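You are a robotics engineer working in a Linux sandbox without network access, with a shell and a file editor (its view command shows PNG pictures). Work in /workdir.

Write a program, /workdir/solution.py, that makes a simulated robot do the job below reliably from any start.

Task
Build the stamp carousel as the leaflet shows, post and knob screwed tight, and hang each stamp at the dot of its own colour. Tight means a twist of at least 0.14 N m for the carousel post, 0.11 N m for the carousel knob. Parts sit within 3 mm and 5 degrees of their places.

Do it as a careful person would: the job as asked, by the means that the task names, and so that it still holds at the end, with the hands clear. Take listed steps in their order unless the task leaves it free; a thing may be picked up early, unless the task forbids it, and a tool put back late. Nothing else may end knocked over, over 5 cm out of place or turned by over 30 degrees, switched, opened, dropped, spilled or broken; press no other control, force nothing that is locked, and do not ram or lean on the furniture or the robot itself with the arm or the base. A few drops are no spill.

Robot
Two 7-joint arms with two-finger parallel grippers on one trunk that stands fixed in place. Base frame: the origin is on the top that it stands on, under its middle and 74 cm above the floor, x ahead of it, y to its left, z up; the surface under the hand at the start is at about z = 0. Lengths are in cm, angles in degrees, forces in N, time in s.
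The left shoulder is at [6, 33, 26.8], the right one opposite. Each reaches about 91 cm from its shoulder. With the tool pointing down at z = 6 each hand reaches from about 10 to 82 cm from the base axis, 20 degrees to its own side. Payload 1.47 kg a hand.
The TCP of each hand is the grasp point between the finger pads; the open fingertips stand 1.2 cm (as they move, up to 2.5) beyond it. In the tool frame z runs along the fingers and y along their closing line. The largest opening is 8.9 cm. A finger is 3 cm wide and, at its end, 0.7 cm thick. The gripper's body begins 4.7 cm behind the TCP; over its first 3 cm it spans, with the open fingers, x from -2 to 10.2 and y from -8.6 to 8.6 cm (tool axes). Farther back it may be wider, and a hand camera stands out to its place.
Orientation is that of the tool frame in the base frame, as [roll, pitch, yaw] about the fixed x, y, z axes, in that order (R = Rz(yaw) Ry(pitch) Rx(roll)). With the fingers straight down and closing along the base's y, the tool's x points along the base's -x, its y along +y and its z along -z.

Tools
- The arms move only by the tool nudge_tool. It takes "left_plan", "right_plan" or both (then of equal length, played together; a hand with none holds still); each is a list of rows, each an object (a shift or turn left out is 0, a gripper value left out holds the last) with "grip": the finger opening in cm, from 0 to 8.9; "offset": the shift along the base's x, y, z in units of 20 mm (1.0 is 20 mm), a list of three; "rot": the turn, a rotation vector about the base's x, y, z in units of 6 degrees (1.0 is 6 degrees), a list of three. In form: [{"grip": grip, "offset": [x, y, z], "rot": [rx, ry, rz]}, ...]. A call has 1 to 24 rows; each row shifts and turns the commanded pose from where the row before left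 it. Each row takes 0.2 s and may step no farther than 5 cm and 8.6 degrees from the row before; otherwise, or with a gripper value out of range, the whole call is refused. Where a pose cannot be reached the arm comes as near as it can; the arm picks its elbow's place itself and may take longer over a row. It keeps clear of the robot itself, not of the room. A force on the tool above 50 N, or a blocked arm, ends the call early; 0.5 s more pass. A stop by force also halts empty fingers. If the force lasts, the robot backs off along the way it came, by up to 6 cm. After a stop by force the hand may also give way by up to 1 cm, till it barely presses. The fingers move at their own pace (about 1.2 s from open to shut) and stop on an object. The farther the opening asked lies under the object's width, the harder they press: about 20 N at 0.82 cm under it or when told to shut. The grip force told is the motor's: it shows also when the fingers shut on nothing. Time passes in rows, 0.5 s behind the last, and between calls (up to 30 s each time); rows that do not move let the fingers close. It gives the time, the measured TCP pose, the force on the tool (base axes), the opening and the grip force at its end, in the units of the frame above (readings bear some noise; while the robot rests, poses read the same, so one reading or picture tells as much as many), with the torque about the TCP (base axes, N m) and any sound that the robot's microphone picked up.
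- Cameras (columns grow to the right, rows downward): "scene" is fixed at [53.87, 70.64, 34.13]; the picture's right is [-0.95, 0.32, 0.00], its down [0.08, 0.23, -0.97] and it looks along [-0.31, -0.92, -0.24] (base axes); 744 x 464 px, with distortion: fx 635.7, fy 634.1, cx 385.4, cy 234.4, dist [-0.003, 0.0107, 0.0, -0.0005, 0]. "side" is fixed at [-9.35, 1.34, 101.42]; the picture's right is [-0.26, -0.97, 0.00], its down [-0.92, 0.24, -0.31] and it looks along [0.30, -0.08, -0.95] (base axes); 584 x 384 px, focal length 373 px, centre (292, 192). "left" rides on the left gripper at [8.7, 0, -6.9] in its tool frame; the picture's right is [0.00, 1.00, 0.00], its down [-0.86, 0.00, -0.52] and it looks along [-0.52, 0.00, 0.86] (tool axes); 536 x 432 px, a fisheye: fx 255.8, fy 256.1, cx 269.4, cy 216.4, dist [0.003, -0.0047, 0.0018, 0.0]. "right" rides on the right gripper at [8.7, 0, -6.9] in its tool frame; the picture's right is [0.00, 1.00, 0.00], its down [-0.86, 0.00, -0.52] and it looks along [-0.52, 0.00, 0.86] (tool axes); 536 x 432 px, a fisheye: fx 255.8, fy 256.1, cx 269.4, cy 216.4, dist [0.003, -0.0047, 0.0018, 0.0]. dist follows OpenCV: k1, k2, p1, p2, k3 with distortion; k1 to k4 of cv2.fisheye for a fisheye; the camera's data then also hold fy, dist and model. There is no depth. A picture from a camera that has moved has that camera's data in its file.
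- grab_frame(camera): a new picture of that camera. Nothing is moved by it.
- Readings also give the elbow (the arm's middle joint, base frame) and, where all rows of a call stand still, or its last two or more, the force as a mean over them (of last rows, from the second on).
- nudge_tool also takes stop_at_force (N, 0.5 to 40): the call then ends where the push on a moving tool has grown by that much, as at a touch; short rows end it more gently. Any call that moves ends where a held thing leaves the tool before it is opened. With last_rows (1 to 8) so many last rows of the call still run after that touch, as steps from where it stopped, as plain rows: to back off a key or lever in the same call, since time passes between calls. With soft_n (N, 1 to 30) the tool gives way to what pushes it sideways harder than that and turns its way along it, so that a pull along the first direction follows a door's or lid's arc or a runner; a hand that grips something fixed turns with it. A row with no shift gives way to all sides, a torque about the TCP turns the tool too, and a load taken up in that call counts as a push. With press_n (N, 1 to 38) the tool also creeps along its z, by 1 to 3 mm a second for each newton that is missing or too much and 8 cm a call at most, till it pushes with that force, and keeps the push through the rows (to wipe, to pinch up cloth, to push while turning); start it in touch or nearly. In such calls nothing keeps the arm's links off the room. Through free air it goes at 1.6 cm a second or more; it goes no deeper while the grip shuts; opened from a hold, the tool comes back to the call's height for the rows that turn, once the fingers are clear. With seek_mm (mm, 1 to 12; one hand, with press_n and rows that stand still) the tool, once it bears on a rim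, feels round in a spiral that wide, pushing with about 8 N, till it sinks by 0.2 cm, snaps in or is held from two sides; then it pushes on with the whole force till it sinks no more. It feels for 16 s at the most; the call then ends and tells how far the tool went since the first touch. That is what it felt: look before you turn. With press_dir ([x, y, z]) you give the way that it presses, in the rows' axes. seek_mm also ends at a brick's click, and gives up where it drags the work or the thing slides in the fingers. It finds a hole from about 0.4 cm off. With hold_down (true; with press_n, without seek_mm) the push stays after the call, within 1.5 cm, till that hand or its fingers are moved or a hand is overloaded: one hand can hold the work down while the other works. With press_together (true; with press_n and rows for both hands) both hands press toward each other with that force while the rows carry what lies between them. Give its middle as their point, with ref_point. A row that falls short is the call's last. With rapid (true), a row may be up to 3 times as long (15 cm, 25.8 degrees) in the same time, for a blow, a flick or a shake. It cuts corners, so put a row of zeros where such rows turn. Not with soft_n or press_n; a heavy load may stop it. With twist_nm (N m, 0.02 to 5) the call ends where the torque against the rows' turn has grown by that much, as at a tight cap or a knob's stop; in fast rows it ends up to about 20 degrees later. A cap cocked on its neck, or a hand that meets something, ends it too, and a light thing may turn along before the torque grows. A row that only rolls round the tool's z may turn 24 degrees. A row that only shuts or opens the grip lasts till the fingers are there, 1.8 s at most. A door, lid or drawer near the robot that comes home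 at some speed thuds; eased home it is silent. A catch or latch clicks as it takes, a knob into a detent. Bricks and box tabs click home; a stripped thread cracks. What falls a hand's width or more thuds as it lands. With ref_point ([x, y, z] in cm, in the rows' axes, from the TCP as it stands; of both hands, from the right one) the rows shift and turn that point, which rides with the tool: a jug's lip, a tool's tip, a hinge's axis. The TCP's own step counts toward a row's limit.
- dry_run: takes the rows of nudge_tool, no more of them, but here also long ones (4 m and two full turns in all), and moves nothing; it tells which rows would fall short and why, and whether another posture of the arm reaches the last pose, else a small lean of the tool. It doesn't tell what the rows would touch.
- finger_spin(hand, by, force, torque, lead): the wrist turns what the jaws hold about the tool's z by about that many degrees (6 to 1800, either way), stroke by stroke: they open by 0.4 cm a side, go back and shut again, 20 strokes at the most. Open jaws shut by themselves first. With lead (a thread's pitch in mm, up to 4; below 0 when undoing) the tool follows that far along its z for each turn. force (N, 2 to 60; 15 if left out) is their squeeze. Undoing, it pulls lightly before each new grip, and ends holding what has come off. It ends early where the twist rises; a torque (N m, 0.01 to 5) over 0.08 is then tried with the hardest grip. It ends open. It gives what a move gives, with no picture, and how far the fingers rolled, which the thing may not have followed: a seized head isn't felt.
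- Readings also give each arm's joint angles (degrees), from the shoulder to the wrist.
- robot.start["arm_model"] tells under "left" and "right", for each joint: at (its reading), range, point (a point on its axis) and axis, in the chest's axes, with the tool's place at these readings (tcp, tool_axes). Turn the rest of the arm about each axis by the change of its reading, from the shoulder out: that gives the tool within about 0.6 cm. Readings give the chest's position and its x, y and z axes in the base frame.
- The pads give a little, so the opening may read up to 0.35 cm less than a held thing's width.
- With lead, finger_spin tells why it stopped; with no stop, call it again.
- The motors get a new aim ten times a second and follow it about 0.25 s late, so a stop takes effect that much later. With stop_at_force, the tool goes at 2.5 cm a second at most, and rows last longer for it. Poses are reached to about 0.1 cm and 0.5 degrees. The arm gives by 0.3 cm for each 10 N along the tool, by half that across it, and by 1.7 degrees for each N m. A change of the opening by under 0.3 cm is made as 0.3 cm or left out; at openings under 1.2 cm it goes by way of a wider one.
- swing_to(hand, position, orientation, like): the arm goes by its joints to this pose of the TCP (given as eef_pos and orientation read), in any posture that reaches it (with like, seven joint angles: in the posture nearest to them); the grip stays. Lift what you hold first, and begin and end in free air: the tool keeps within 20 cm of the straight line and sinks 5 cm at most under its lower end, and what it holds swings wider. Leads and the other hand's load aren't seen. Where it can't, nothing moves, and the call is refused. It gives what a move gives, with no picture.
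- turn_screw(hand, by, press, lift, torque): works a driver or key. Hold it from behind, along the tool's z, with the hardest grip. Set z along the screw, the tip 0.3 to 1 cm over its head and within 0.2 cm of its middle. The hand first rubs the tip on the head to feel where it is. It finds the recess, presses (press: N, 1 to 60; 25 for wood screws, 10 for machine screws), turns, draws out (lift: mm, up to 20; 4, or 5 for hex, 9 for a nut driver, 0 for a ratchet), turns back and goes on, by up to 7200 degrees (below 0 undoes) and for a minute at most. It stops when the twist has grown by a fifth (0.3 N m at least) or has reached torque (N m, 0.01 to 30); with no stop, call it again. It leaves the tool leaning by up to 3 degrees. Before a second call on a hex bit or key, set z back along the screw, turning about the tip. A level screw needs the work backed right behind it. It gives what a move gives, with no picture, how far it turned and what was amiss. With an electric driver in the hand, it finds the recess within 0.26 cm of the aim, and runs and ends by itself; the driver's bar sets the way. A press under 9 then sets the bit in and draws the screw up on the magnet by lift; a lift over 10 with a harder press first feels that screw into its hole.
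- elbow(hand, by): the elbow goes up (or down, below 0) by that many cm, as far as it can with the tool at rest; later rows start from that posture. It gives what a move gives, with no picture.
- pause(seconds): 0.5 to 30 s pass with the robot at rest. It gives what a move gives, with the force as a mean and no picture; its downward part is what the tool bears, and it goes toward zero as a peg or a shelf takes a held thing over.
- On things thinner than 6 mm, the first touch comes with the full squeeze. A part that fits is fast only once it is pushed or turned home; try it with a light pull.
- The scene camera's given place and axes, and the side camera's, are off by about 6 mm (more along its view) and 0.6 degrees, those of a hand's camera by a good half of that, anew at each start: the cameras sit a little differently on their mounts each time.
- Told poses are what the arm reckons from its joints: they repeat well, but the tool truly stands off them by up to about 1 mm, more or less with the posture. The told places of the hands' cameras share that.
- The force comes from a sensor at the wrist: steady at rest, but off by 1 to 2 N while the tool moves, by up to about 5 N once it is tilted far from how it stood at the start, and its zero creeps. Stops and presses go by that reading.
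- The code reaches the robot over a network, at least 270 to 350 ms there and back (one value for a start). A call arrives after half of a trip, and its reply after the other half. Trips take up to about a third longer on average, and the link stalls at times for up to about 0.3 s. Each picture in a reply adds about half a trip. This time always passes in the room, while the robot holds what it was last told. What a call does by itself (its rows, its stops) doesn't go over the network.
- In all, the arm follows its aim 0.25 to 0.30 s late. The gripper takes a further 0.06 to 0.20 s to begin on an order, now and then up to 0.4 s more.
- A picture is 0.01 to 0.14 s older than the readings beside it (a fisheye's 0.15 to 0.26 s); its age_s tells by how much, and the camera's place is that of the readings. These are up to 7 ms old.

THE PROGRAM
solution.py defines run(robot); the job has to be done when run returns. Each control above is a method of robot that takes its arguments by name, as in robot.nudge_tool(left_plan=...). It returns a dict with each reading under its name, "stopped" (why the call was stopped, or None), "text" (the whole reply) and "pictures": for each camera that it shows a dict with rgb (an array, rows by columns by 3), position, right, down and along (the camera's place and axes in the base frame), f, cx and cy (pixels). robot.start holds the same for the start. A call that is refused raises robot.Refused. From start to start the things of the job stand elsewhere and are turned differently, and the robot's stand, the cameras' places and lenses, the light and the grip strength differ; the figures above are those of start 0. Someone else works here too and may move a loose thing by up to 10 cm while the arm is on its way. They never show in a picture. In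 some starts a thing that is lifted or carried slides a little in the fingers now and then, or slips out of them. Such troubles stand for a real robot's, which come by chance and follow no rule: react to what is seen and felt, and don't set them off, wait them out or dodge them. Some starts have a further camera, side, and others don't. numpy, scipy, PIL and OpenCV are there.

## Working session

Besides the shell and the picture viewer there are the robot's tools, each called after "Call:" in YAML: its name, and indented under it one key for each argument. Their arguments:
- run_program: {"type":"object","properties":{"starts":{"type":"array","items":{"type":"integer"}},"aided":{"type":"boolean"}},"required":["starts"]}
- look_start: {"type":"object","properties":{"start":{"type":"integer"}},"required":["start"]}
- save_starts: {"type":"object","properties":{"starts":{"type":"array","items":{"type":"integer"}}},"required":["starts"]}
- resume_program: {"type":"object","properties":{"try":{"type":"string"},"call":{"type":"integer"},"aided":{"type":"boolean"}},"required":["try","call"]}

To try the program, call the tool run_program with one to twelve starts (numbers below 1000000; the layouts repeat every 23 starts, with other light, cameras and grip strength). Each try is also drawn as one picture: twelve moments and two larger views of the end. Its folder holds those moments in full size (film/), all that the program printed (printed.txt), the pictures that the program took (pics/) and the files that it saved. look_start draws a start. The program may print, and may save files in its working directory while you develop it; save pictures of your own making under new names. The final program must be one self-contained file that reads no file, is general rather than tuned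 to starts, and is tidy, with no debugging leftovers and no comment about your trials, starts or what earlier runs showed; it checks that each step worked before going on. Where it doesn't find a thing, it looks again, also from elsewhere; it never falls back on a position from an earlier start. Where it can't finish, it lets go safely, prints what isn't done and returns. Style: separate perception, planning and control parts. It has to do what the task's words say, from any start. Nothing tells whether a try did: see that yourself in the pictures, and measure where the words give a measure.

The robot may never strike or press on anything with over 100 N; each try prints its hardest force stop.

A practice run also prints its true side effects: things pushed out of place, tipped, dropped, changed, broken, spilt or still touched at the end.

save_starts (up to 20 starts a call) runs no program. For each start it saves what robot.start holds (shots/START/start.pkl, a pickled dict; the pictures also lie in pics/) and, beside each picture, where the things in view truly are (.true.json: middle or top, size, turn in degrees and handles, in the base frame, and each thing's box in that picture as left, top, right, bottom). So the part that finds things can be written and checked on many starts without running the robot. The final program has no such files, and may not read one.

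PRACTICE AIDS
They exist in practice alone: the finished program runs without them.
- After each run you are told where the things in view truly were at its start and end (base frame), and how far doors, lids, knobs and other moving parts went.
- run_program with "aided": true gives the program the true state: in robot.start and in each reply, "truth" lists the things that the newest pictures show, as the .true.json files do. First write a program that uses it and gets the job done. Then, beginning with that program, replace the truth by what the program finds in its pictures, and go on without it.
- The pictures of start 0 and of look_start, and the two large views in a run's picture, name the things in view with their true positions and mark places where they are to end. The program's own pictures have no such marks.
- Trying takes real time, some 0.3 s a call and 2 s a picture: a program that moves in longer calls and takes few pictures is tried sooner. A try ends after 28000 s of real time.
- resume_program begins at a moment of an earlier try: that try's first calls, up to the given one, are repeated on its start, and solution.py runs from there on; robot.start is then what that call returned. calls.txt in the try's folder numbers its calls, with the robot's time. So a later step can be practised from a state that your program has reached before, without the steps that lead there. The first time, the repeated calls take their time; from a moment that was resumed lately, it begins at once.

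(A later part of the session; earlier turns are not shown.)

```bash
cd /workdir && wc -l src/*.py && cat src/70_job.py
```

```text
   104 src/00_head.py
   124 src/08_solids.py
   180 src/10_kit.py
    69 src/12_robot.py
    90 src/20_camera.py
    78 src/22_room.py
   122 src/24_fit.py
    23 src/26_calib.py
   285 src/28_find.py
   147 src/30_bench.py
    85 src/50_kin.py
   218 src/52_world.py
   174 src/54_grasp.py
   140 src/60_arm.py
   150 src/62_hand.py
   426 src/70_job.py
  2415 total
# =============================================================================
# The job
# =============================================================================

# Where the survey looks: x, distance from the wall, and the side that the camera is on.
SURVEY = [(28, 40, 90), (40, 40, 180), (36, 62, 180), (28, 60, -90), (16, 62, 0), (16, 40, 0),
          (18, 18, 20), (28, 18, 90), (40, 18, 160)]
STAMP_ORDER = {LARGE_DISC: (0, 4, 2, 6, 1, 5, 3, 7), SMALL_DISC: (0, 2, 1, 3)}
LEAD = {POST: 1.25, KNOB: 1.0}
# Twists in N m: what counts as tight, how much more is put on, and how much the post's rod takes from the fingers.
TIGHT, RESERVE, ROD_TWIST = {POST: 0.14, KNOB: 0.11}, 0.045, 0.07
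STROKE = 10.0
# Where a thread is felt for, from where it was seen: along the tool's x and along its closing line.
PROBES = [(0, 0), (0.25, 0), (-0.25, 0), (0, 0.2), (0, -0.2), (0.5, 0), (-0.5, 0), (0.25, 0.2), (-0.25, -0.2),
          (0.25, -0.2), (-0.25, 0.2), (0.75, 0), (-0.75, 0)]
# How near its place a stamp has to be seen, as a distance and an angle: when just hung, later, and at the least.
WELL_PLACED, STILL_PLACED, TOLERANCE = (0.21, 3.5), (0.24, 4.2), (0.3, 5.0)
ELBOW_ROOM = 12.5


class Builder:
    """Works through the leaflet with the right hand; the left one only fetches what the right can't get at."""
    ATTEMPTS = 8

    def __init__(self, robot):
        right, left = Arm(robot, "right"), Arm(robot, "left")
        self.bench = Bench(Room.around(right.spheres()))
        self.right, self.left = Hand(right, left, self.bench), Hand(left, right, self.bench)
        self.hand, self.tight, self.stale = self.left, set(), True

    @property
    def arm(self):
        return self.hand.arm

    # ---- The course of the job

    def build(self):
        self.bench.note_wall([self.right.look()])
        self.attempt("make room round the foot", self.make_room)
        self.fasten(POST)
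        self.attempt("put the large disc on", self.stack, LARGE_DISC)
        self.fill(LARGE_DISC)
        self.attempt("put the spacer on", self.stack, SPACER)
        self.attempt("put the small disc on", self.stack, SMALL_DISC)
        self.fasten(KNOB)
        self.fill(SMALL_DISC, LARGE_DISC)

    def attempt(self, what, step, *arguments):
        """Do a step, and after any trouble back out, take stock if need be, and try again, at times with a new grip."""
        for number in range(self.ATTEMPTS):
            try:
                self.work_with(self.right)
                if number in (2, 4, 6):
                    self.empty_hand()
                return step(*arguments)
            except Trouble as trouble:
                print(f"Trying to {what}: {trouble}.")
                self.stale |= isinstance(trouble, (Missing, Dropped))
                if isinstance(trouble, Hopeless):
                    break
        raise Trouble(f"could not {what}")

    def work_with(self, hand):
        """Make this the working hand; the other one is emptied and taken out of the way."""
        if hand is not self.hand:
            self.empty_hand()
            self.hand.park()
            self.hand = hand

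    def fasten(self, shape):
        self.attempt(f"put the {shape.name} on", self.stack, shape)
        self.attempt(f"screw the {shape.name} tight", self.screw, shape)

    def fill(self, *discs):
        """Hang the stamps crosswise, so that the carousel stays in balance, till all are seen in place."""
        stamps = [disc.stamps[k] for disc in discs for k in STAMP_ORDER[disc]]
        for limits in (STILL_PLACED, STILL_PLACED, STILL_PLACED, TOLERANCE):
            self.attempt("inspect the discs", self.inspect, discs)
            amiss = [stamp for stamp in stamps if not self.bench.sits_well(stamp, *limits)]
            if not amiss:
                return
            for stamp in amiss if limits is not TOLERANCE else ():
                with contextlib.suppress(Trouble):
                    self.attempt(f"hang the {stamp.name}", self.hang, stamp)
        raise Trouble("not all stamps would go to their places")

    def undone(self):
        missing = [shape for shape in SEAT if shape not in self.bench.mounted]
        missing += [stamp for stamp in DISC_OF if not self.bench.sits_well(stamp, *TOLERANCE)]
        return ([f"{shape.name} not in place" for shape in missing]
                + [f"{shape.name} not tight" for shape in TIGHT if shape not in self.tight])

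    def finish(self):
        """Put down what the hand still holds, and take the hand away."""
        self.attempt("put a part down", self.empty_hand)
        self.attempt("take the hand away", self.right.park)

    # ---- Looking

    def survey(self, distance, aside):
        pictures = []
        for x, from_wall, side in SURVEY:
            point = np.array([x, self.bench.room.walls[0].point[1] + from_wall, 0.0])
            try:
                pictures.append(self.hand.view(point, distance, [side + aside]))
            except NoWay:
                continue
            if not self.bench.calibrated and len(pictures) > 1:
                self.bench.note_wall(pictures)
        if len(pictures) < 3:
            raise NoWay("the camera can't be brought over the table")
        return pictures

    def take_stock(self):
        """Survey the table, and do it again from other sides while a part of the kit is not found."""
        pictures, held = [], self.hand.load and self.hand.load.shape
        for distance, aside in ((38, 0), (32, 90), (30, -90)):
            pictures += self.survey(distance, aside)
            self.bench.take_stock(pictures, held)
            if all(shape in self.bench.things or shape is held for shape in KIT):
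                break
        self.stale = False

    def locate(self, shape):
        """Where the thing is. After a surprise the table is surveyed first."""
        if self.stale or not {shape, FOOT} <= set(self.bench.things):
            self.take_stock()
        for needed in (FOOT, shape):
            if needed not in self.bench.things:
                raise Hopeless(f"the {needed.name} is nowhere to be seen")
        return self.bench.things[shape]

    def read_label(self, stamp):
        """Look at a stamp's faces till it is plain which one has the label."""
        for distance in (20, 24, 17):
            thing = self.locate(stamp)
            if thing.label < 0.3:
                sides = thing.pose.yaw + np.array([0, 180]) if abs(thing.pose.rot[2, 0]) < 0.7 else range(0, 360, 90)
                if not self.bench.refit(stamp, [self.hand.view(thing.pose(UP), distance, sides, -10)]):
                    self.miss([stamp])

    def check_place(self, shape, pictures):
        """Measure a part from near by, if need be from a second place, and look whether its neighbours are there."""
        if shape in self.bench.mounted:
            self.follow_carousel(pictures, DISC_OF.get(shape))
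            there = shape not in DISC_OF or self.bench.refit_mounted(shape, pictures)
        else:
            there = self.bench.refit(shape, pictures) or self.bench.refit(shape, pictures + self.hand.peek())
        self.miss(self.bench.gone(pictures[0]) if there else [shape])

    def miss(self, shapes):
        for shape in shapes:
            if self.bench.doubt(shape):
                raise Missing(f"the {shape.name} is no longer in its place")

    def follow_carousel(self, pictures, disc=None):
        """Bring the carousel's pose up to date from pictures taken near it."""
        refit = self.bench.refit_carousel
        if not (refit(pictures, disc) or refit(pictures + self.hand.peek(), disc)):
            raise Missing("the carousel is no longer in its place")

    def check_mounted(self, shape, pictures):
        """Measure a part on the carousel; if the pictures don't show it there, it is lost."""
        is_disc = shape in STAMP_ORDER
        if not is_disc:
            self.follow_carousel(pictures, DISC_OF.get(shape))
        if not (self.bench.refit_carousel(pictures, shape) if is_disc else self.bench.refit_mounted(shape, pictures)):
            self.bench.forget(shape)
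            raise Missing(f"the {shape.name} is not on the carousel")

    def views_round(self, point, distance, sides, lean):
        """Pictures of a point from those of the sides that the camera can get to."""
        pictures = []
        for side in sides:
            with contextlib.suppress(NoWay):
                pictures.append(self.hand.view(point, distance, [side], lean))
        return pictures

    def inspect(self, discs):
        """Look at the hanging stamps from all round."""
        self.empty_hand()
        middle = self.locate(FOOT).pose((0, 0, np.mean([SEAT[disc] for disc in discs]) - 1.5))
        pictures = self.views_round(middle, 23, range(0, 360, 60), -15)
        for disc in discs:
            self.follow_carousel(pictures, disc)
            for stamp in self.bench.mounted.intersection(disc.stamps):
                if not self.bench.refit_mounted(stamp, pictures):
                    self.bench.forget(stamp)

    # ---- Carrying

    def reach_for(self, shape, plan):
        """Bring the open hand over the thing and check its place. Returns the thing and the grasp."""
        for _ in range(3):
            before = self.locate(shape)
            self.hand.withdraw()
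            grasp = self.hand.go(plan(before))
            self.check_place(shape, [self.hand.look()])
            if pose_distance(before.pose, self.bench.things[shape].pose) < 1.2:
                return self.bench.things[shape], grasp
        raise Trouble(f"the {shape.name} does not stay in its place")

    def pick(self, shape, routes, ease=0.0):
        """Take a part in a way that suits one of the routes that the function gives."""
        def plan(thing):
            ways_clear = exits(thing, self.bench, self.hand.obstacles([shape]))
            for handle in thing.handles:
                planner = self.hand.planner(handle.width + handle.spare, [shape], ease=ease)
                yield from plan_pick(planner, thing, handle, ways_clear, self.free(shape, routes()), self.arm.joints)

        self.hand.take(*self.reach_for(shape, plan))

    def free(self, shape, routes):
        obstacles = self.hand.obstacles([shape, FOOT, *self.bench.mounted])
        return [route for route in routes if route_is_free(route, shape, obstacles)]

    def carry(self, routes, follow):
        """Bring the held part to the start of a route and measure it there. Returns the route."""
        hand, shape = self.hand, self.hand.load.shape
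        for _ in range(3):
            self.locate(FOOT)
            hand.withdraw()
            planner, options = hand.planner(self.arm.gap + SPARE, ease=0.4), self.free(shape, routes())
            route = options[hand.go(plan_place(planner, shape, hand.load.pose, options, self.arm.joints))]
            start = self.arm.aim
            follow([hand.look()])
            route = min(routes(), key=lambda other: pose_distance(other[-1], route[-1]))
            if pose_distance(tool_path(route, hand.load.pose, shape)[0], start) < 2.5:
                hand.way_out = [start]
                return route
        raise Trouble(f"the {shape.name} or its place does not keep still")

    def fetch(self, shape, routes, follow):
        """Get the part to the start of a route. If there is no way, prepare for a better grip."""
        if self.hand.load and self.hand.load.shape is not shape:
            self.empty_hand()
        try:
            if not self.hand.load:
                if shape in DISC_OF:
                    self.read_label(shape)
                self.pick(shape, routes)
            return self.carry(routes, follow)
        except NoWay as trouble:
            if shape in DISC_OF and self.bench.sits_well(shape, *TOLERANCE):
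                raise Hopeless(f"the {shape.name} can't be hung any better") from trouble
            self.set_aside(shape)
            self.make_room()
            raise

    def set_aside(self, shape):
        """Move a part to a free spot of the table.

        If the hand has no way to it, its neighbours are moved first, and at last the left hand tries.
        """
        moved = self.move_to_free_spot(shape)
        if not moved and not self.hand.load:
            place = self.locate(shape).middle
            for neighbour in self.bench.neighbours(shape):
                moved = moved or self.move_to_free_spot(neighbour, [place]) and self.move_to_free_spot(shape)
        if not moved and not self.hand.load:
            self.work_with(self.left)
            moved = self.move_to_free_spot(shape)
            self.work_with(self.right)
        if not moved:
            raise Hopeless(f"the {shape.name} can't be moved to a free spot")

    def move_to_free_spot(self, shape, away_from=()):
        """Put a part down in the open, upright or else lying, and tell whether the hand had a way to."""
        hand = self.hand
        near = (hand.held() if hand.load else self.locate(shape)).middle * (1, 1, 0)
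        ways = [([UPRIGHT], shape.radius), (shape.falls, shape.height / 2 + 1)]
        for ease, (rests, size) in itertools.product((0.0, 0.7), ways):
            spots = free_spots(self.bench, hand.obstacles([shape]), near, max(size, 2.5), away_from)
            if rests is shape.falls:
                planner = self.right.planner(shape.handle.width + SPARE, [shape])
                spots = handy_spots(planner, spots, self.right.arm.joints) if ease == 0 else spots
            routes = functools.partial(table_routes, spots, shape, rests)
            with contextlib.suppress(NoWay):
                if not hand.load:
                    self.pick(shape, routes, ease)
                place = self.carry(routes, lambda pictures: self.miss(self.bench.gone(pictures[0])))[-1]
                if hand.bring(place.shifted(1.5 * UP), 0.5, 5.0):
                    raise Missing("the free spot is taken")
                hand.bring(place.shifted(-0.3 * UP), 0.08, 2.5)
                hand.release(hand.load.at(place))
                return True
        return False

    def empty_hand(self):
        if self.hand.load:
            self.set_aside(self.hand.load.shape)

    def make_room(self):
        """Move the parts that stand where the carousel and the hand will need the room."""
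        self.empty_hand()
        centre = self.locate(FOOT).pose.pos
        for shape in self.bench.loose():
            if shape not in (POST, LARGE_DISC) and norm((self.locate(shape).middle - centre)[:2]) < ELBOW_ROOM:
                self.set_aside(shape)

    # ---- The stack

    def stack(self, shape):
        """Put a part down over the stud or the post, as far as it goes without turning."""
        hand = self.hand
        self.locate(FOOT)
        if shape in self.bench.mounted:
            return
        _, entry, seat = self.fetch(shape, lambda: stack_routes(self.bench, shape), self.follow_carousel)
        self.arm.settle(entry @ hand.load.pose.inverse())
        hand.way_out.append(self.arm.aim)
        if not (self.catch_thread(shape) if shape in LEAD else self.slip_over(shape)):
            raise Trouble(f"the {shape.name} does not go down to its seat")
        hand.release(hand.load.at(seat), mounted=True)
        if shape not in LEAD:
            hand.withdraw()
            self.check_mounted(shape, [hand.look()])

    def slip_over(self, shape):
        """Lower a part along the post, slowly at its tip and at the end, and tell whether it came to its seat."""
        seat, before = SEAT[shape], np.inf
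        for _ in range(4):
            for height, step in ((TIP[shape] - 1.5, 0.12), (seat + 0.9, 0.4), (seat - 0.4, 0.1)):
                if self.hand.lower(height, step):
                    break
            height = self.hand.held().pose.pos[2]
            if height < seat + 0.3 or before - 0.1 < height < seat + 1.0:
                return True
            before = height
            self.arm.seek(6.0)
        return False

    def catch_thread(self, shape):
        """Set a part on its thread, at one place after another till it is felt to be caught."""
        entry, height = self.arm.aim, 0.0
        for offset in PROBES:
            self.arm.settle(entry.shifted(turn(UP, azimuth(entry.rot[:, 1]) - 90) @ (*offset, height)))
            bears = self.hand.lower(SEAT[shape] - 0.6, 0.08)
            if bears and self.hand.held().pose.pos[2] > TIP[shape] + 0.4:
                bears = self.hand.lower(SEAT[shape] - 0.6, 0.08)
            if bears and self.hand.is_caught():
                return True
            self.arm.move(self.arm.aim.shifted(1.3 * UP))
            height = self.arm.aim.pos[2] - entry.pos[2]
        return False

    def screw(self, shape):
        """Spin a part down its thread from above; what the rod can't take of the twist goes in by the collar."""
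        def from_above(thing):
            upright = [grasp for grasp in grasps(thing, shape.handle) if grasp.pose.tilt > 179]
            return self.plan_grip(thing, upright)

        if self.arm.aim.tilt < 177 or norm((self.arm.aim.pos - self.bench.seat(shape).pos)[:2]) > 0.25:
            self.hand.close_on(*self.reach_for(shape, from_above))
        for _ in range(6):
            seated, tight = self.arm.spin(900, LEAD[shape], ROD_TWIST if shape is POST else TIGHT[shape] + RESERVE)
            self.hand.way_out = [self.arm.aim.shifted(9.0 * UP)]
            if seated:
                break
        if not (tight and shape is KNOB):
            self.wrench(shape, COLLAR if shape is POST else shape.handle)
        self.tight.add(shape)

    def plan_grip(self, thing, candidates, onward=lambda grip: grip):
        """Choices for gripping a mounted part, such that the tool can go on to where the function says."""
        planner = self.hand.planner(candidates[0].opening, [thing.shape])
        paths = {grasp: grasp.path(thing) for grasp in candidates}
        options = [(grasp.cost, [*path, onward(path[-1])], grasp) for grasp, path in paths.items()]
        return planner.choices(options, self.arm.joints)

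    def wrench(self, shape, handle):
        """Turn a part clockwise, stroke by stroke, till it bears the wanted twist and some more."""
        def swept(grip):
            return grip.turned(turn(UP, -STROKE), self.bench.seat(shape).pos)

        self.hand.close_on(*self.reach_for(shape, lambda thing: self.plan_grip(thing, grasps(thing, handle), swept)))
        grip = self.arm.aim
        for reserve in np.linspace(RESERVE, RESERVE / 2, 8):
            self.arm.shut()
            self.arm.move(swept(grip))
            twist = self.arm.unload(handle.width + handle.spare, self.bench.seat(shape).pos)
            self.arm.move(grip)
            if twist >= TIGHT[shape] + reserve:
                return
        raise Trouble(f"the {shape.name} does not take the twist")

    # ---- The stamps

    def hang(self, stamp):
        """Slide a stamp into the fork with its colour and check how it hangs, in doubt from two sides."""
        self.locate(FOOT)
        if self.bench.sits_well(stamp, *WELL_PLACED):
            return
        self.slide(self.fetch(stamp, lambda: hanging_routes(self.bench, stamp),
                              lambda pictures: self.follow_carousel(pictures, DISC_OF[stamp])))
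        self.hand.withdraw()
        pictures, seat = [self.hand.look()], self.bench.seat(stamp)
        self.follow_carousel(pictures, DISC_OF[stamp])
        if not (self.bench.refit_mounted(stamp, pictures) and self.bench.sits_well(stamp, *WELL_PLACED)):
            self.check_mounted(stamp, pictures + self.views_round(seat(3 * UP), 17, seat.yaw + np.array([-35, 35]), -15))
        if not self.bench.sits_well(stamp, *WELL_PLACED):
            raise Trouble(f"the {stamp.name} hangs off its place")

    def slide(self, route):
        """Take the held stamp along the route, feeling for anything in the way, and leave it at its end."""
        hand = self.hand
        for pose in route[1:-1]:
            if pose_distance(pose @ hand.load.pose.inverse(), self.arm.aim) > 0.05:
                hand.way_out.append(self.arm.aim)
                if hand.bring(pose, 0.4, 3.5) and hand.bring(pose, 0.2, 3.5):
                    raise Trouble(f"the {hand.load.shape.name} met something on its way in")
        for step in (0.2, 0.1):
            if not hand.bring(route[-1], step, 3.5) or hand.held().pose.pos[2] < route[-1].pos[2] + 0.5 - step:
                return hand.release(hand.load.at(route[-1]), mounted=True)
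        raise Trouble(f"the {hand.load.shape.name} does not go down into its fork")


def run(robot):
    builder = Builder(robot)
    for part in (builder.build, builder.finish):
        try:
            part()
        except Trouble as trouble:
            print(f"Stopping: {trouble}.")
    undone = builder.undone()
    print("Not done: " + ", ".join(undone) + "." if undone else "The carousel is built and all stamps hang.")
```

```bash
cd /workdir && cat src/00_head.py src/10_kit.py src/12_robot.py
```

```text
"""Builds the stamp carousel as its leaflet shows.

Lengths are in cm, angles in degrees and forces in N, all in the base frame
unless a name says otherwise. The file has five parts: the shapes of the kit
and the robot, perception, planning, control, and the job itself.
"""
import contextlib
import functools
import itertools
from dataclasses import dataclass, field, replace

import cv2
import numpy as np
from scipy import ndimage
from scipy.sparse.csgraph import dijkstra
from scipy.spatial.distance import cdist
from scipy.spatial.transform import Rotation

UP = np.array([0.0, 0.0, 1.0])


class Trouble(Exception):
    """A step did not work out; the message says what was seen or felt."""


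def unit(v):
    v = np.asarray(v, float)
    return v / np.maximum(np.linalg.norm(v, axis=-1, keepdims=True), 1e-12)


def norm(v):
    return np.linalg.norm(v, axis=-1)


def turn(axis, angle):
    return Rotation.from_rotvec(unit(axis) * angle, degrees=True).as_matrix()


def rotvec(rot):
    return Rotation.from_matrix(rot).as_rotvec(degrees=True)


def heading(angle):
    a = np.radians(angle)
    return np.stack([np.cos(a), np.sin(a), np.zeros_like(a)], -1)


def azimuth(v):
    return float(np.degrees(np.arctan2(v[1], v[0])))


def wrap(angle, period=360.0):
    return (angle + period / 2) % period - period / 2


def angle_between(a, b):
    return float(np.degrees(np.arccos(np.clip(unit(a) @ unit(b), -1, 1))))


def grid(xs, ys):
    """Points on the table, indexed by x and then by y."""
    return np.stack(np.meshgrid(xs, ys, [0.0], indexing="ij"), -1)[:, :, 0]


@dataclass(frozen=True, eq=False)
class Pose:
    """A rigid frame: its origin and its axes (the columns of rot)."""
    pos: np.ndarray
    rot: np.ndarray = field(default_factory=lambda: np.eye(3))

    @staticmethod
    def upright(x, y, z=0.0, yaw=0.0):
        return Pose(np.array([x, y, z], float), turn(UP, yaw))

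    def __matmul__(self, other):
        return Pose(self.pos + self.rot @ other.pos, self.rot @ other.rot)

    def __call__(self, points):
        return np.asarray(points, float) @ self.rot.T + self.pos

    def inverse(self):
        return Pose(-self.rot.T @ self.pos, self.rot.T)

    def shifted(self, by):
        return Pose(self.pos + by, self.rot)

    def turned(self, rot, about):
        return Pose(about + rot @ (self.pos - about), rot @ self.rot)

    def toward(self, other, share):
        step = Rotation.from_rotvec(rotvec(other.rot @ self.rot.T) * share, degrees=True)
        return Pose(self.pos + share * (other.pos - self.pos), step.as_matrix() @ self.rot)

    @property
    def axis(self):
        return self.rot[:, 2]

    @property
    def yaw(self):
        return azimuth(self.rot[:, 0])

    @property
    def tilt(self):
        return angle_between(self.axis, UP)
# Colours as (lightness, red over green, blue over green): logarithms, against the bare table.
# Each has a middle value and the leeway on either side of it.
PAINTS = {
    "bare": ((0.0, 0.0, 0.0), (0.45, 0.015, 0.02)), "dark": ((-1.55, -0.02, 0.02), (0.8, 0.06, 0.1)),
    "wood": ((-0.72, 0.19, -0.3), (0.45, 0.1, 0.2)), "sheet": ((-0.3, -0.04, 0.09), (0.35, 0.03, 0.05)),
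    "plate": ((-0.4, -0.1, 0.14), (0.35, 0.03, 0.04)), "steel": ((-0.52, -0.02, 0.02), (0.24, 0.05, 0.07)),
    "blue": ((-0.7, -0.5, 0.95), (0.4, 0.29, 0.42)), "orange": ((-0.65, 0.68, -1.2), (0.4, 0.2, 0.7)),
    "white": ((0.1, -0.01, 0.02), (0.35, 0.03, 0.04)), "green": ((-0.93, -1.0, -0.75), (0.4, 0.48, 0.35)),
    "purple": ((-0.7, 0.6, 1.0), (0.4, 0.29, 0.4)), "red": ((-0.82, 1.3, -0.06), (0.45, 0.55, 0.18)),
    "black": ((-1.2, 0.0, -0.01), (0.5, 0.06, 0.11)), "yellow": ((-0.48, 0.13, -1.5), (0.47, 0.07, 0.8)),
    "teal": ((-0.65, -1.35, 0.04), (0.4, 0.69, 0.08)), "brown": ((-1.05, 0.34, -0.3), (0.28, 0.08, 0.16)),
    "grey": ((-0.58, -0.035, 0.05), (0.22, 0.025, 0.045)), "pink": ((-0.23, 0.56, 0.33), (0.3, 0.13, 0.1))}
UPRIGHT = Pose(np.zeros(3))
ON_PLATE = Pose(1.2 * UP)


def lying(height, tilt=90.0, spin=0.0):
    """A resting pose with the axis tipped toward x and its lower end that high."""
    return Pose(height * UP, turn((0, 1, 0), tilt) @ turn(UP, spin))


ANY_LEAN = (0, -20, 20, -40, 40, -55, 55)
PAD_DEPTH = 1.75
SPARE = 1.7


@dataclass(frozen=True)
class Handle:
    """Where and how a part is gripped."""
    height: float                               # on the part's axis
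    width: float
    leans: tuple = ANY_LEAN                     # of the tool, the best first
    floor: float = 0.3                          # the least height for the fingertips
    sides: tuple = tuple(range(0, 360, 15))     # that the hand's camera may be on
    on_pads: tuple = (1.4, PAD_DEPTH)           # how far toward the pads' lower edge, and beyond the TCP
    spare: float = SPARE                        # by how much the open fingers exceed the width
    slants: tuple = (1.0,)                      # of the way in: 1 is along the fingers, 0 straight down

    def by_the_tips(self):
        """The same grip with the fingers hardly reaching past the part, for where there is little room."""
        return replace(self, leans=(-35, 35, -25, 25, -45, 45, -55, 55, 70), floor=min(self.floor, 0.5),
                       sides=tuple(np.arange(0, 360, 7.5)), on_pads=(-0.9, 2.0), spare=0.9, slants=(1.0, 0.0))


class Shape:
    """A part of the kit. It stands on z = 0 with its axis along z.

    barrels are cylinders (end, end, radius) that enclose it, and period is the least turn about z
    after which it looks the same (0: any). It stands in one of the poses stands and is gripped by
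    its handle; it may come to lie in one of falls and is then gripped by one of its side_handles.
    """

    def __init__(self, name, solids, barrels, handle=None, side_handles=(), stands=(UPRIGHT,), falls=(), period=0):
        self.name, self.solids, self.period = name, solids, period
        self.handle, self.side_handles, self.stands, self.falls = handle, side_handles or [handle], stands, falls
        self.barrels = np.array([np.r_[a, b, radius] for a, b, radius in barrels], float)
        self.height = max(solid.high[2] for solid in solids)

    def outline(self, eye):
        return tuple(np.vstack(column) for column in zip(*(solid.outline(eye) for solid in self.solids)))

    def filling(self):
        """Points strewn through each painted solid."""
        rng = np.random.default_rng(0)
        strewn = [(solid, rng.uniform(solid.low, solid.high, (1500, 3))) for solid in self.solids if solid.paint]
        return [(solid, points[solid.contains(points)]) for solid, points in strewn]

    def hull(self):
        """Points that span the part."""
        return scattered(np.vstack([points for _, points in self.filling]), 36)

    def radius(self):
        return norm(self.hull[:, :2]).max() + 0.1

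    def probes(self):
        """Points well inside the part, with the paint that they show from every side."""
        found = []
        for solid, points in self.filling:
            margin = np.minimum(0.35, 0.3 * (solid.high - solid.low))
            for shift in np.vstack([np.diag(margin), -np.diag(margin)]):
                points = points[((points + shift > solid.low) & (points + shift < solid.high)).all(1)]
                points = points[solid.contains(points + shift)]
            found.append((solid.paint, scattered(points, 24 if solid.paint == "sheet" else 10)))
        return found


def scattered(points, count):
    """Some of the points, as far from each other as may be."""
    chosen, apart = [], norm(points - points.mean(0))
    for _ in range(count):
        chosen.append(points[apart.argmax()])
        apart = np.minimum(apart, norm(points - chosen[-1]))
    return np.array(chosen)


def barrel(radius, bottom, top):
    return bottom * UP, top * UP, radius


class Stamp(Shape):
    """A knob stamp; its label faces along x."""
    WIDTH, BLOCK_TOP, KNOB_RADIUS = 1.9, 1.3, 1.12

    def __init__(self, colour, length, knob_bottom, top):
        self.length, self.knob_bottom = length, knob_bottom
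        r, droop = self.KNOB_RADIUS, np.degrees((length / 2 - self.KNOB_RADIUS) / (top - 2.0))
        knob = Handle(top - 1.05, 2.25, floor=knob_bottom + 0.5)
        super().__init__(f"{colour} stamp", [
            Prism("wood", rectangle(self.WIDTH, length), 0.15, self.BLOCK_TOP),
            Lathe("wood", (0.4, 1.0), (0.4, knob_bottom + 0.3)),
            Lathe(colour, (r - 0.25, knob_bottom), (r, knob_bottom + 0.35), (r, top - 0.72),
                  (r - 0.22, top - 0.25), (r - 0.72, top))],
            [((0, -length / 2, 0.65), (0, length / 2, 0.65), 1.15), barrel(0.4, 0, top), barrel(r, knob_bottom, top)],
            knob, [knob, Handle(0.7, self.WIDTH, sides=(90, 270)), Handle(0.7, length, sides=(0, 180))],
            falls=[lying(0.95, 88.0), lying(length / 2 + 0.2, 90.0 + droop, 90.0)], period=180)

    def probes(self):
        """The neck counts with the block, which the label may cover."""
        (wood, block), _, knob = super().probes
        return [(wood, np.vstack([block, np.linspace(1.6 * UP, (self.knob_bottom - 1) * UP, 6)])), knob]


class ForkDisc(Shape):
    """A disc with a hub and a fork for each stamp; colours run anticlockwise from x."""
    THICKNESS, HUB_TOP, DOT_RADIUS = 0.22, 2.2, 0.76

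    def __init__(self, name, reach, core, hub, leans, colours, stamp_size):
        self.reach, self.colours = reach, colours
        self.stamps = [Stamp(colour, *stamp_size) for colour in colours]
        self.seat = reach - 1.6
        self.bearings = np.arange(len(colours)) * 360 / len(colours)
        self.dots = heading(self.bearings) * (reach - 3.55) + self.THICKNESS * UP
        arm, slot, root = 1.26, 0.48, reach - 2.1
        half = [(np.sqrt(core ** 2 - arm ** 2), arm), (reach - 0.25, arm), (reach, arm - 0.2), (reach, slot + 0.25),
                (reach - 0.5, slot), (root + 0.3, slot), (root + 0.05, slot / 2)]
        fork = np.array([(x, -y, 0) for x, y in half] + [(x, y, 0) for x, y in half[::-1]])
        plan = np.vstack([fork @ turn(UP, bearing).T for bearing in self.bearings])[:, :2]
        super().__init__(name, [
            Prism("sheet", plan, 0.0, self.THICKNESS), Lathe("dark", (hub, 0.0), (hub, self.HUB_TOP)),
            Circles(self.dots, self.DOT_RADIUS), Circles([self.HUB_TOP * UP], 0.52)],
            [barrel(reach, 0, 0.3), barrel(hub, 0, self.HUB_TOP)], Handle(1.4, 2 * hub, leans, 0.5), period=360)

    def probes(self):
        return super().probes + [(colour, dot[None]) for colour, dot in zip(self.colours, self.dots)]

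    def place_of(self, stamp):
        """How the stamp hangs in its fork: block across the fork, label outward."""
        bearing = self.bearings[self.stamps.index(stamp)]
        return Pose(self.seat * heading(bearing) + (self.THICKNESS - stamp.knob_bottom) * UP, turn(UP, bearing))


FOOT = Shape("foot", [Lathe("dark", (5.7, 0.0), (6.0, 0.3), (6.0, 0.95), (1.5, 1.8)),
                      Lathe(None, (0.38, 1.7), (0.38, 2.8))], [barrel(6.0, 0, 1.8), barrel(0.4, 0, 2.8)])
POST = Shape("post", [Lathe("steel", (1.2, 0.0), (1.2, 5.8)), Lathe("steel", (0.48, 5.6), (0.48, 16.35)),
                      Lathe(None, (0.3, 16.2), (0.3, 17.3))],
             [barrel(1.2, 0, 5.8), barrel(0.5, 0, 16.35), barrel(0.3, 0, 17.3)],
             Handle(11.65, 1.0), [Handle(4.6, 2.4)], stands=(UPRIGHT, ON_PLATE), falls=[lying(1.2)])
COLLAR = Handle(2.6, 2.4, (-46, -54, 66))
SPACER = Shape("spacer", [Lathe("dark", (1.03, 0.0), (1.03, 6.2)), Circles([6.2 * UP], 0.53)], [barrel(1.05, 0, 6.2)],
               Handle(4.25, 2.1), stands=(UPRIGHT, ON_PLATE), falls=[lying(1.03)])
KNOB = Shape("knob", [Lathe("dark", (0.84, 0.0), (0.84, 1.25)),
                      Lathe("dark", (1.3, 1.2), (1.5, 1.37), (1.5, 2.3), (1.25, 2.58))], [barrel(1.5, 0, 2.6)],
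             Handle(1.7, 3.0, ANY_LEAN[:5]), stands=(UPRIGHT, ON_PLATE), falls=[lying(1.5), lying(2.58, 180.0)])
PEG_PLATE = Shape("peg plate", [Prism("plate", rectangle(10.4, 5.0), 0.0, 1.2)],
                  [((-5.2, y, 0.6), (5.2, y, 0.6), 0.8) for y in (-1.8, -0.6, 0.6, 1.8)], period=180)
LARGE_DISC = ForkDisc("large disc", 8.1, 4.0, 1.2, (40, 48),
                      ["blue", "orange", "white", "green", "purple", "red", "black", "yellow"], (4.0, 4.55, 6.65))
SMALL_DISC = ForkDisc("small disc", 6.1, 2.2, 1.15, (0, 20), ["teal", "brown", "grey", "pink"], (3.0, 3.95, 6.1))
DISC_OF = {stamp: disc for disc in (LARGE_DISC, SMALL_DISC) for stamp in disc.stamps}
KIT = [FOOT, PEG_PLATE, POST, LARGE_DISC, SMALL_DISC, *DISC_OF, SPACER, KNOB]

# The stack on the foot: the height of each part's lower end, and of the tip that it goes over.
SEAT = {POST: 1.8, LARGE_DISC: 7.6, SPACER: 9.8, SMALL_DISC: 16.0, KNOB: 18.3}
TIP = {shape: FOOT.height if shape is POST else SEAT[POST] + POST.height for shape in SEAT}
# Capsules round the links of the left arm, from its shoulder with all joints
# at zero: link, two ends, radius. The right arm is its mirror image.
LINK_CAPSULES = [
    (0, (0, 0, -25), (0, 0, -11), 4.8), (1, (0, 0, -10), (0, 3, -1), 4.9),
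    (2, (0, -7, 0), (0, -7, 11.5), 4.9), (2, (0, -3.5, 11.5), (0, 0, 11.5), 4.8),
    (2, (0, 0, 15), (0, 0, 19), 4.8), (3, (1, 0, 22), (5.25, -2.5, 29.3), 4.7),
    (4, (5.25, 7, 29.3), (-2.5, 7, 38.5), 4.7), (4, (-2.5, 3.5, 38.5), (-2.5, 0, 38.5), 4.7),
    (4, (-2.5, 0, 42), (-2.5, 0, 49), 4.7), (5, (-2.5, 1, 51), (-2.5, 6, 62), 3.9),
    (6, (-2.5, 5, 63.5), (-2.5, -2, 63.5), 4.3), (6, (-6.3, 0, 63.5), (-10.1, 0, 63.5), 4.3),
    (6, (-10.1, 0, 67), (-10.1, 0, 70.5), 4.4)]
MAST_CAPSULES = [((0, 0, 1), (0, 0, 4.5), 5.0), ((0, 0, 11), (-19, 0, 85), 2.3),
                 *(((5.2, y, 10.4), (-8, y, 10.4), 1.5) for y in (-2, 0, 2))]
RIGHT_FLANGE = np.array([6.0, -33.0, 0.0])
HEADROOM = 75.0
TOOL_DOWN = np.diag([-1.0, 1.0, -1.0])
CAMERA_AT = np.array([8.7, 0.0, -6.9])
CAMERA_LEAN = 31.0
HAND_PLAN = Pose(np.zeros(3), np.roll(np.eye(3), 1, 0))


def fixtures():
    """Spheres round the camera mast and the flanges of the arms."""
    rims = [np.r_[RIGHT_FLANGE * (1, side, 1) + 5.3 * heading(angle), 1.3]
            for side in (1, -1) for angle in range(0, 360, 24)]
    return np.vstack([rims] + [beads(*capsule, 2.0) for capsule in MAST_CAPSULES])


def keep_out():
    """Spheres round the arms' pedestals into which the robot lets neither hand."""
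    return np.vstack([beads(foot + (x, 0, 1), foot + (x, 0, top), radius, 2.0)
                      for foot in (RIGHT_FLANGE, RIGHT_FLANGE * (1, -1, 1))
                      for x, top, radius in ((0.5, 19, 7.0), (2.1, 7.3, 6.7), (-2.1, 7.3, 6.7))])


def beads(a, b, radius, spacing=3.0):
    """Spheres (x, y, z, radius) that fill a capsule."""
    count = int(np.ceil(norm(np.subtract(b, a)) / spacing)) + 1
    return np.column_stack([np.linspace(a, b, count), np.full(count, radius)])


def fingertip(gap):
    """How far the fingertips stand beyond the TCP at this opening."""
    return np.sqrt(5.5 ** 2 - (gap / 2 - 0.9) ** 2) - 3.0


def hand_spheres(gap):
    """Spheres round the gripper and its camera, in the tool frame."""
    tip, half = fingertip(gap), gap / 2
    side = [(x, half + 0.4, tip - back, 0.5) for x in (-1.1, 0, 1.1) for back in (0.5, 1.6, 2.8)]
    side += [(x, half + 1.2, tip - 4.6, 1.0) for x in (-0.7, 0.7)]
    side += [(0, half + 2.7, tip - 6.1, 1.0), (0, 4.7 + 0.34 * gap, -4.5 - 0.25 * gap, 1.0),
             (0, 3.1, -6.8, 2.3), (0, 2.4, -10, 2.9), (0, 1.5, -13.3, 3.6)]
    middle = [(0, 0, -6.8, 2.3), (0, 0, -10, 2.9), (-4.4, 0, -9.8, 2.1), (-4.4, 0, -11.4, 2.1),
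              (9.2, 0, -8.5, 2.1), (6.8, 0, -10.4, 1.0), (4.8, 0, -11.9, 1.0)]
    return np.vstack([side, np.multiply(side, (1, -1, 1, 1)), middle])


@functools.lru_cache(maxsize=64)
def hand_solids(gap):
    """What the hand hides from its camera, as prisms in the frame HAND_PLAN."""
    tip, half = fingertip(gap), gap / 2 - 0.05
    finger = np.array([(half, tip + 0.1), (half, tip - 4.2), (half + 2.2, tip - 4.2), (half + 1.3, tip - 3.3),
                       (half + 1.2, tip - 1.2), (half + 0.85, tip + 0.1)])
    knuckle = np.array([(half + 0.2, tip - 4.0), (half + 0.2, tip - 6.0), (0.8, -5.5), (7.0, -7.0),
                        (5.7 + 0.36 * gap, -4.1 - 0.25 * gap), (half + 3.4, tip - 5.0), (half + 2.2, tip - 3.8)])
    solids = [Prism("dark", rectangle(11.0, 8.0) - (0, 8.5), -2.4, 2.4)]
    for corners, depth in ((finger, 1.65), (knuckle, 1.6)):
        solids += [Prism("dark", corners * (side, 1), -depth, depth) for side in (1, -1)]
    return solids
```

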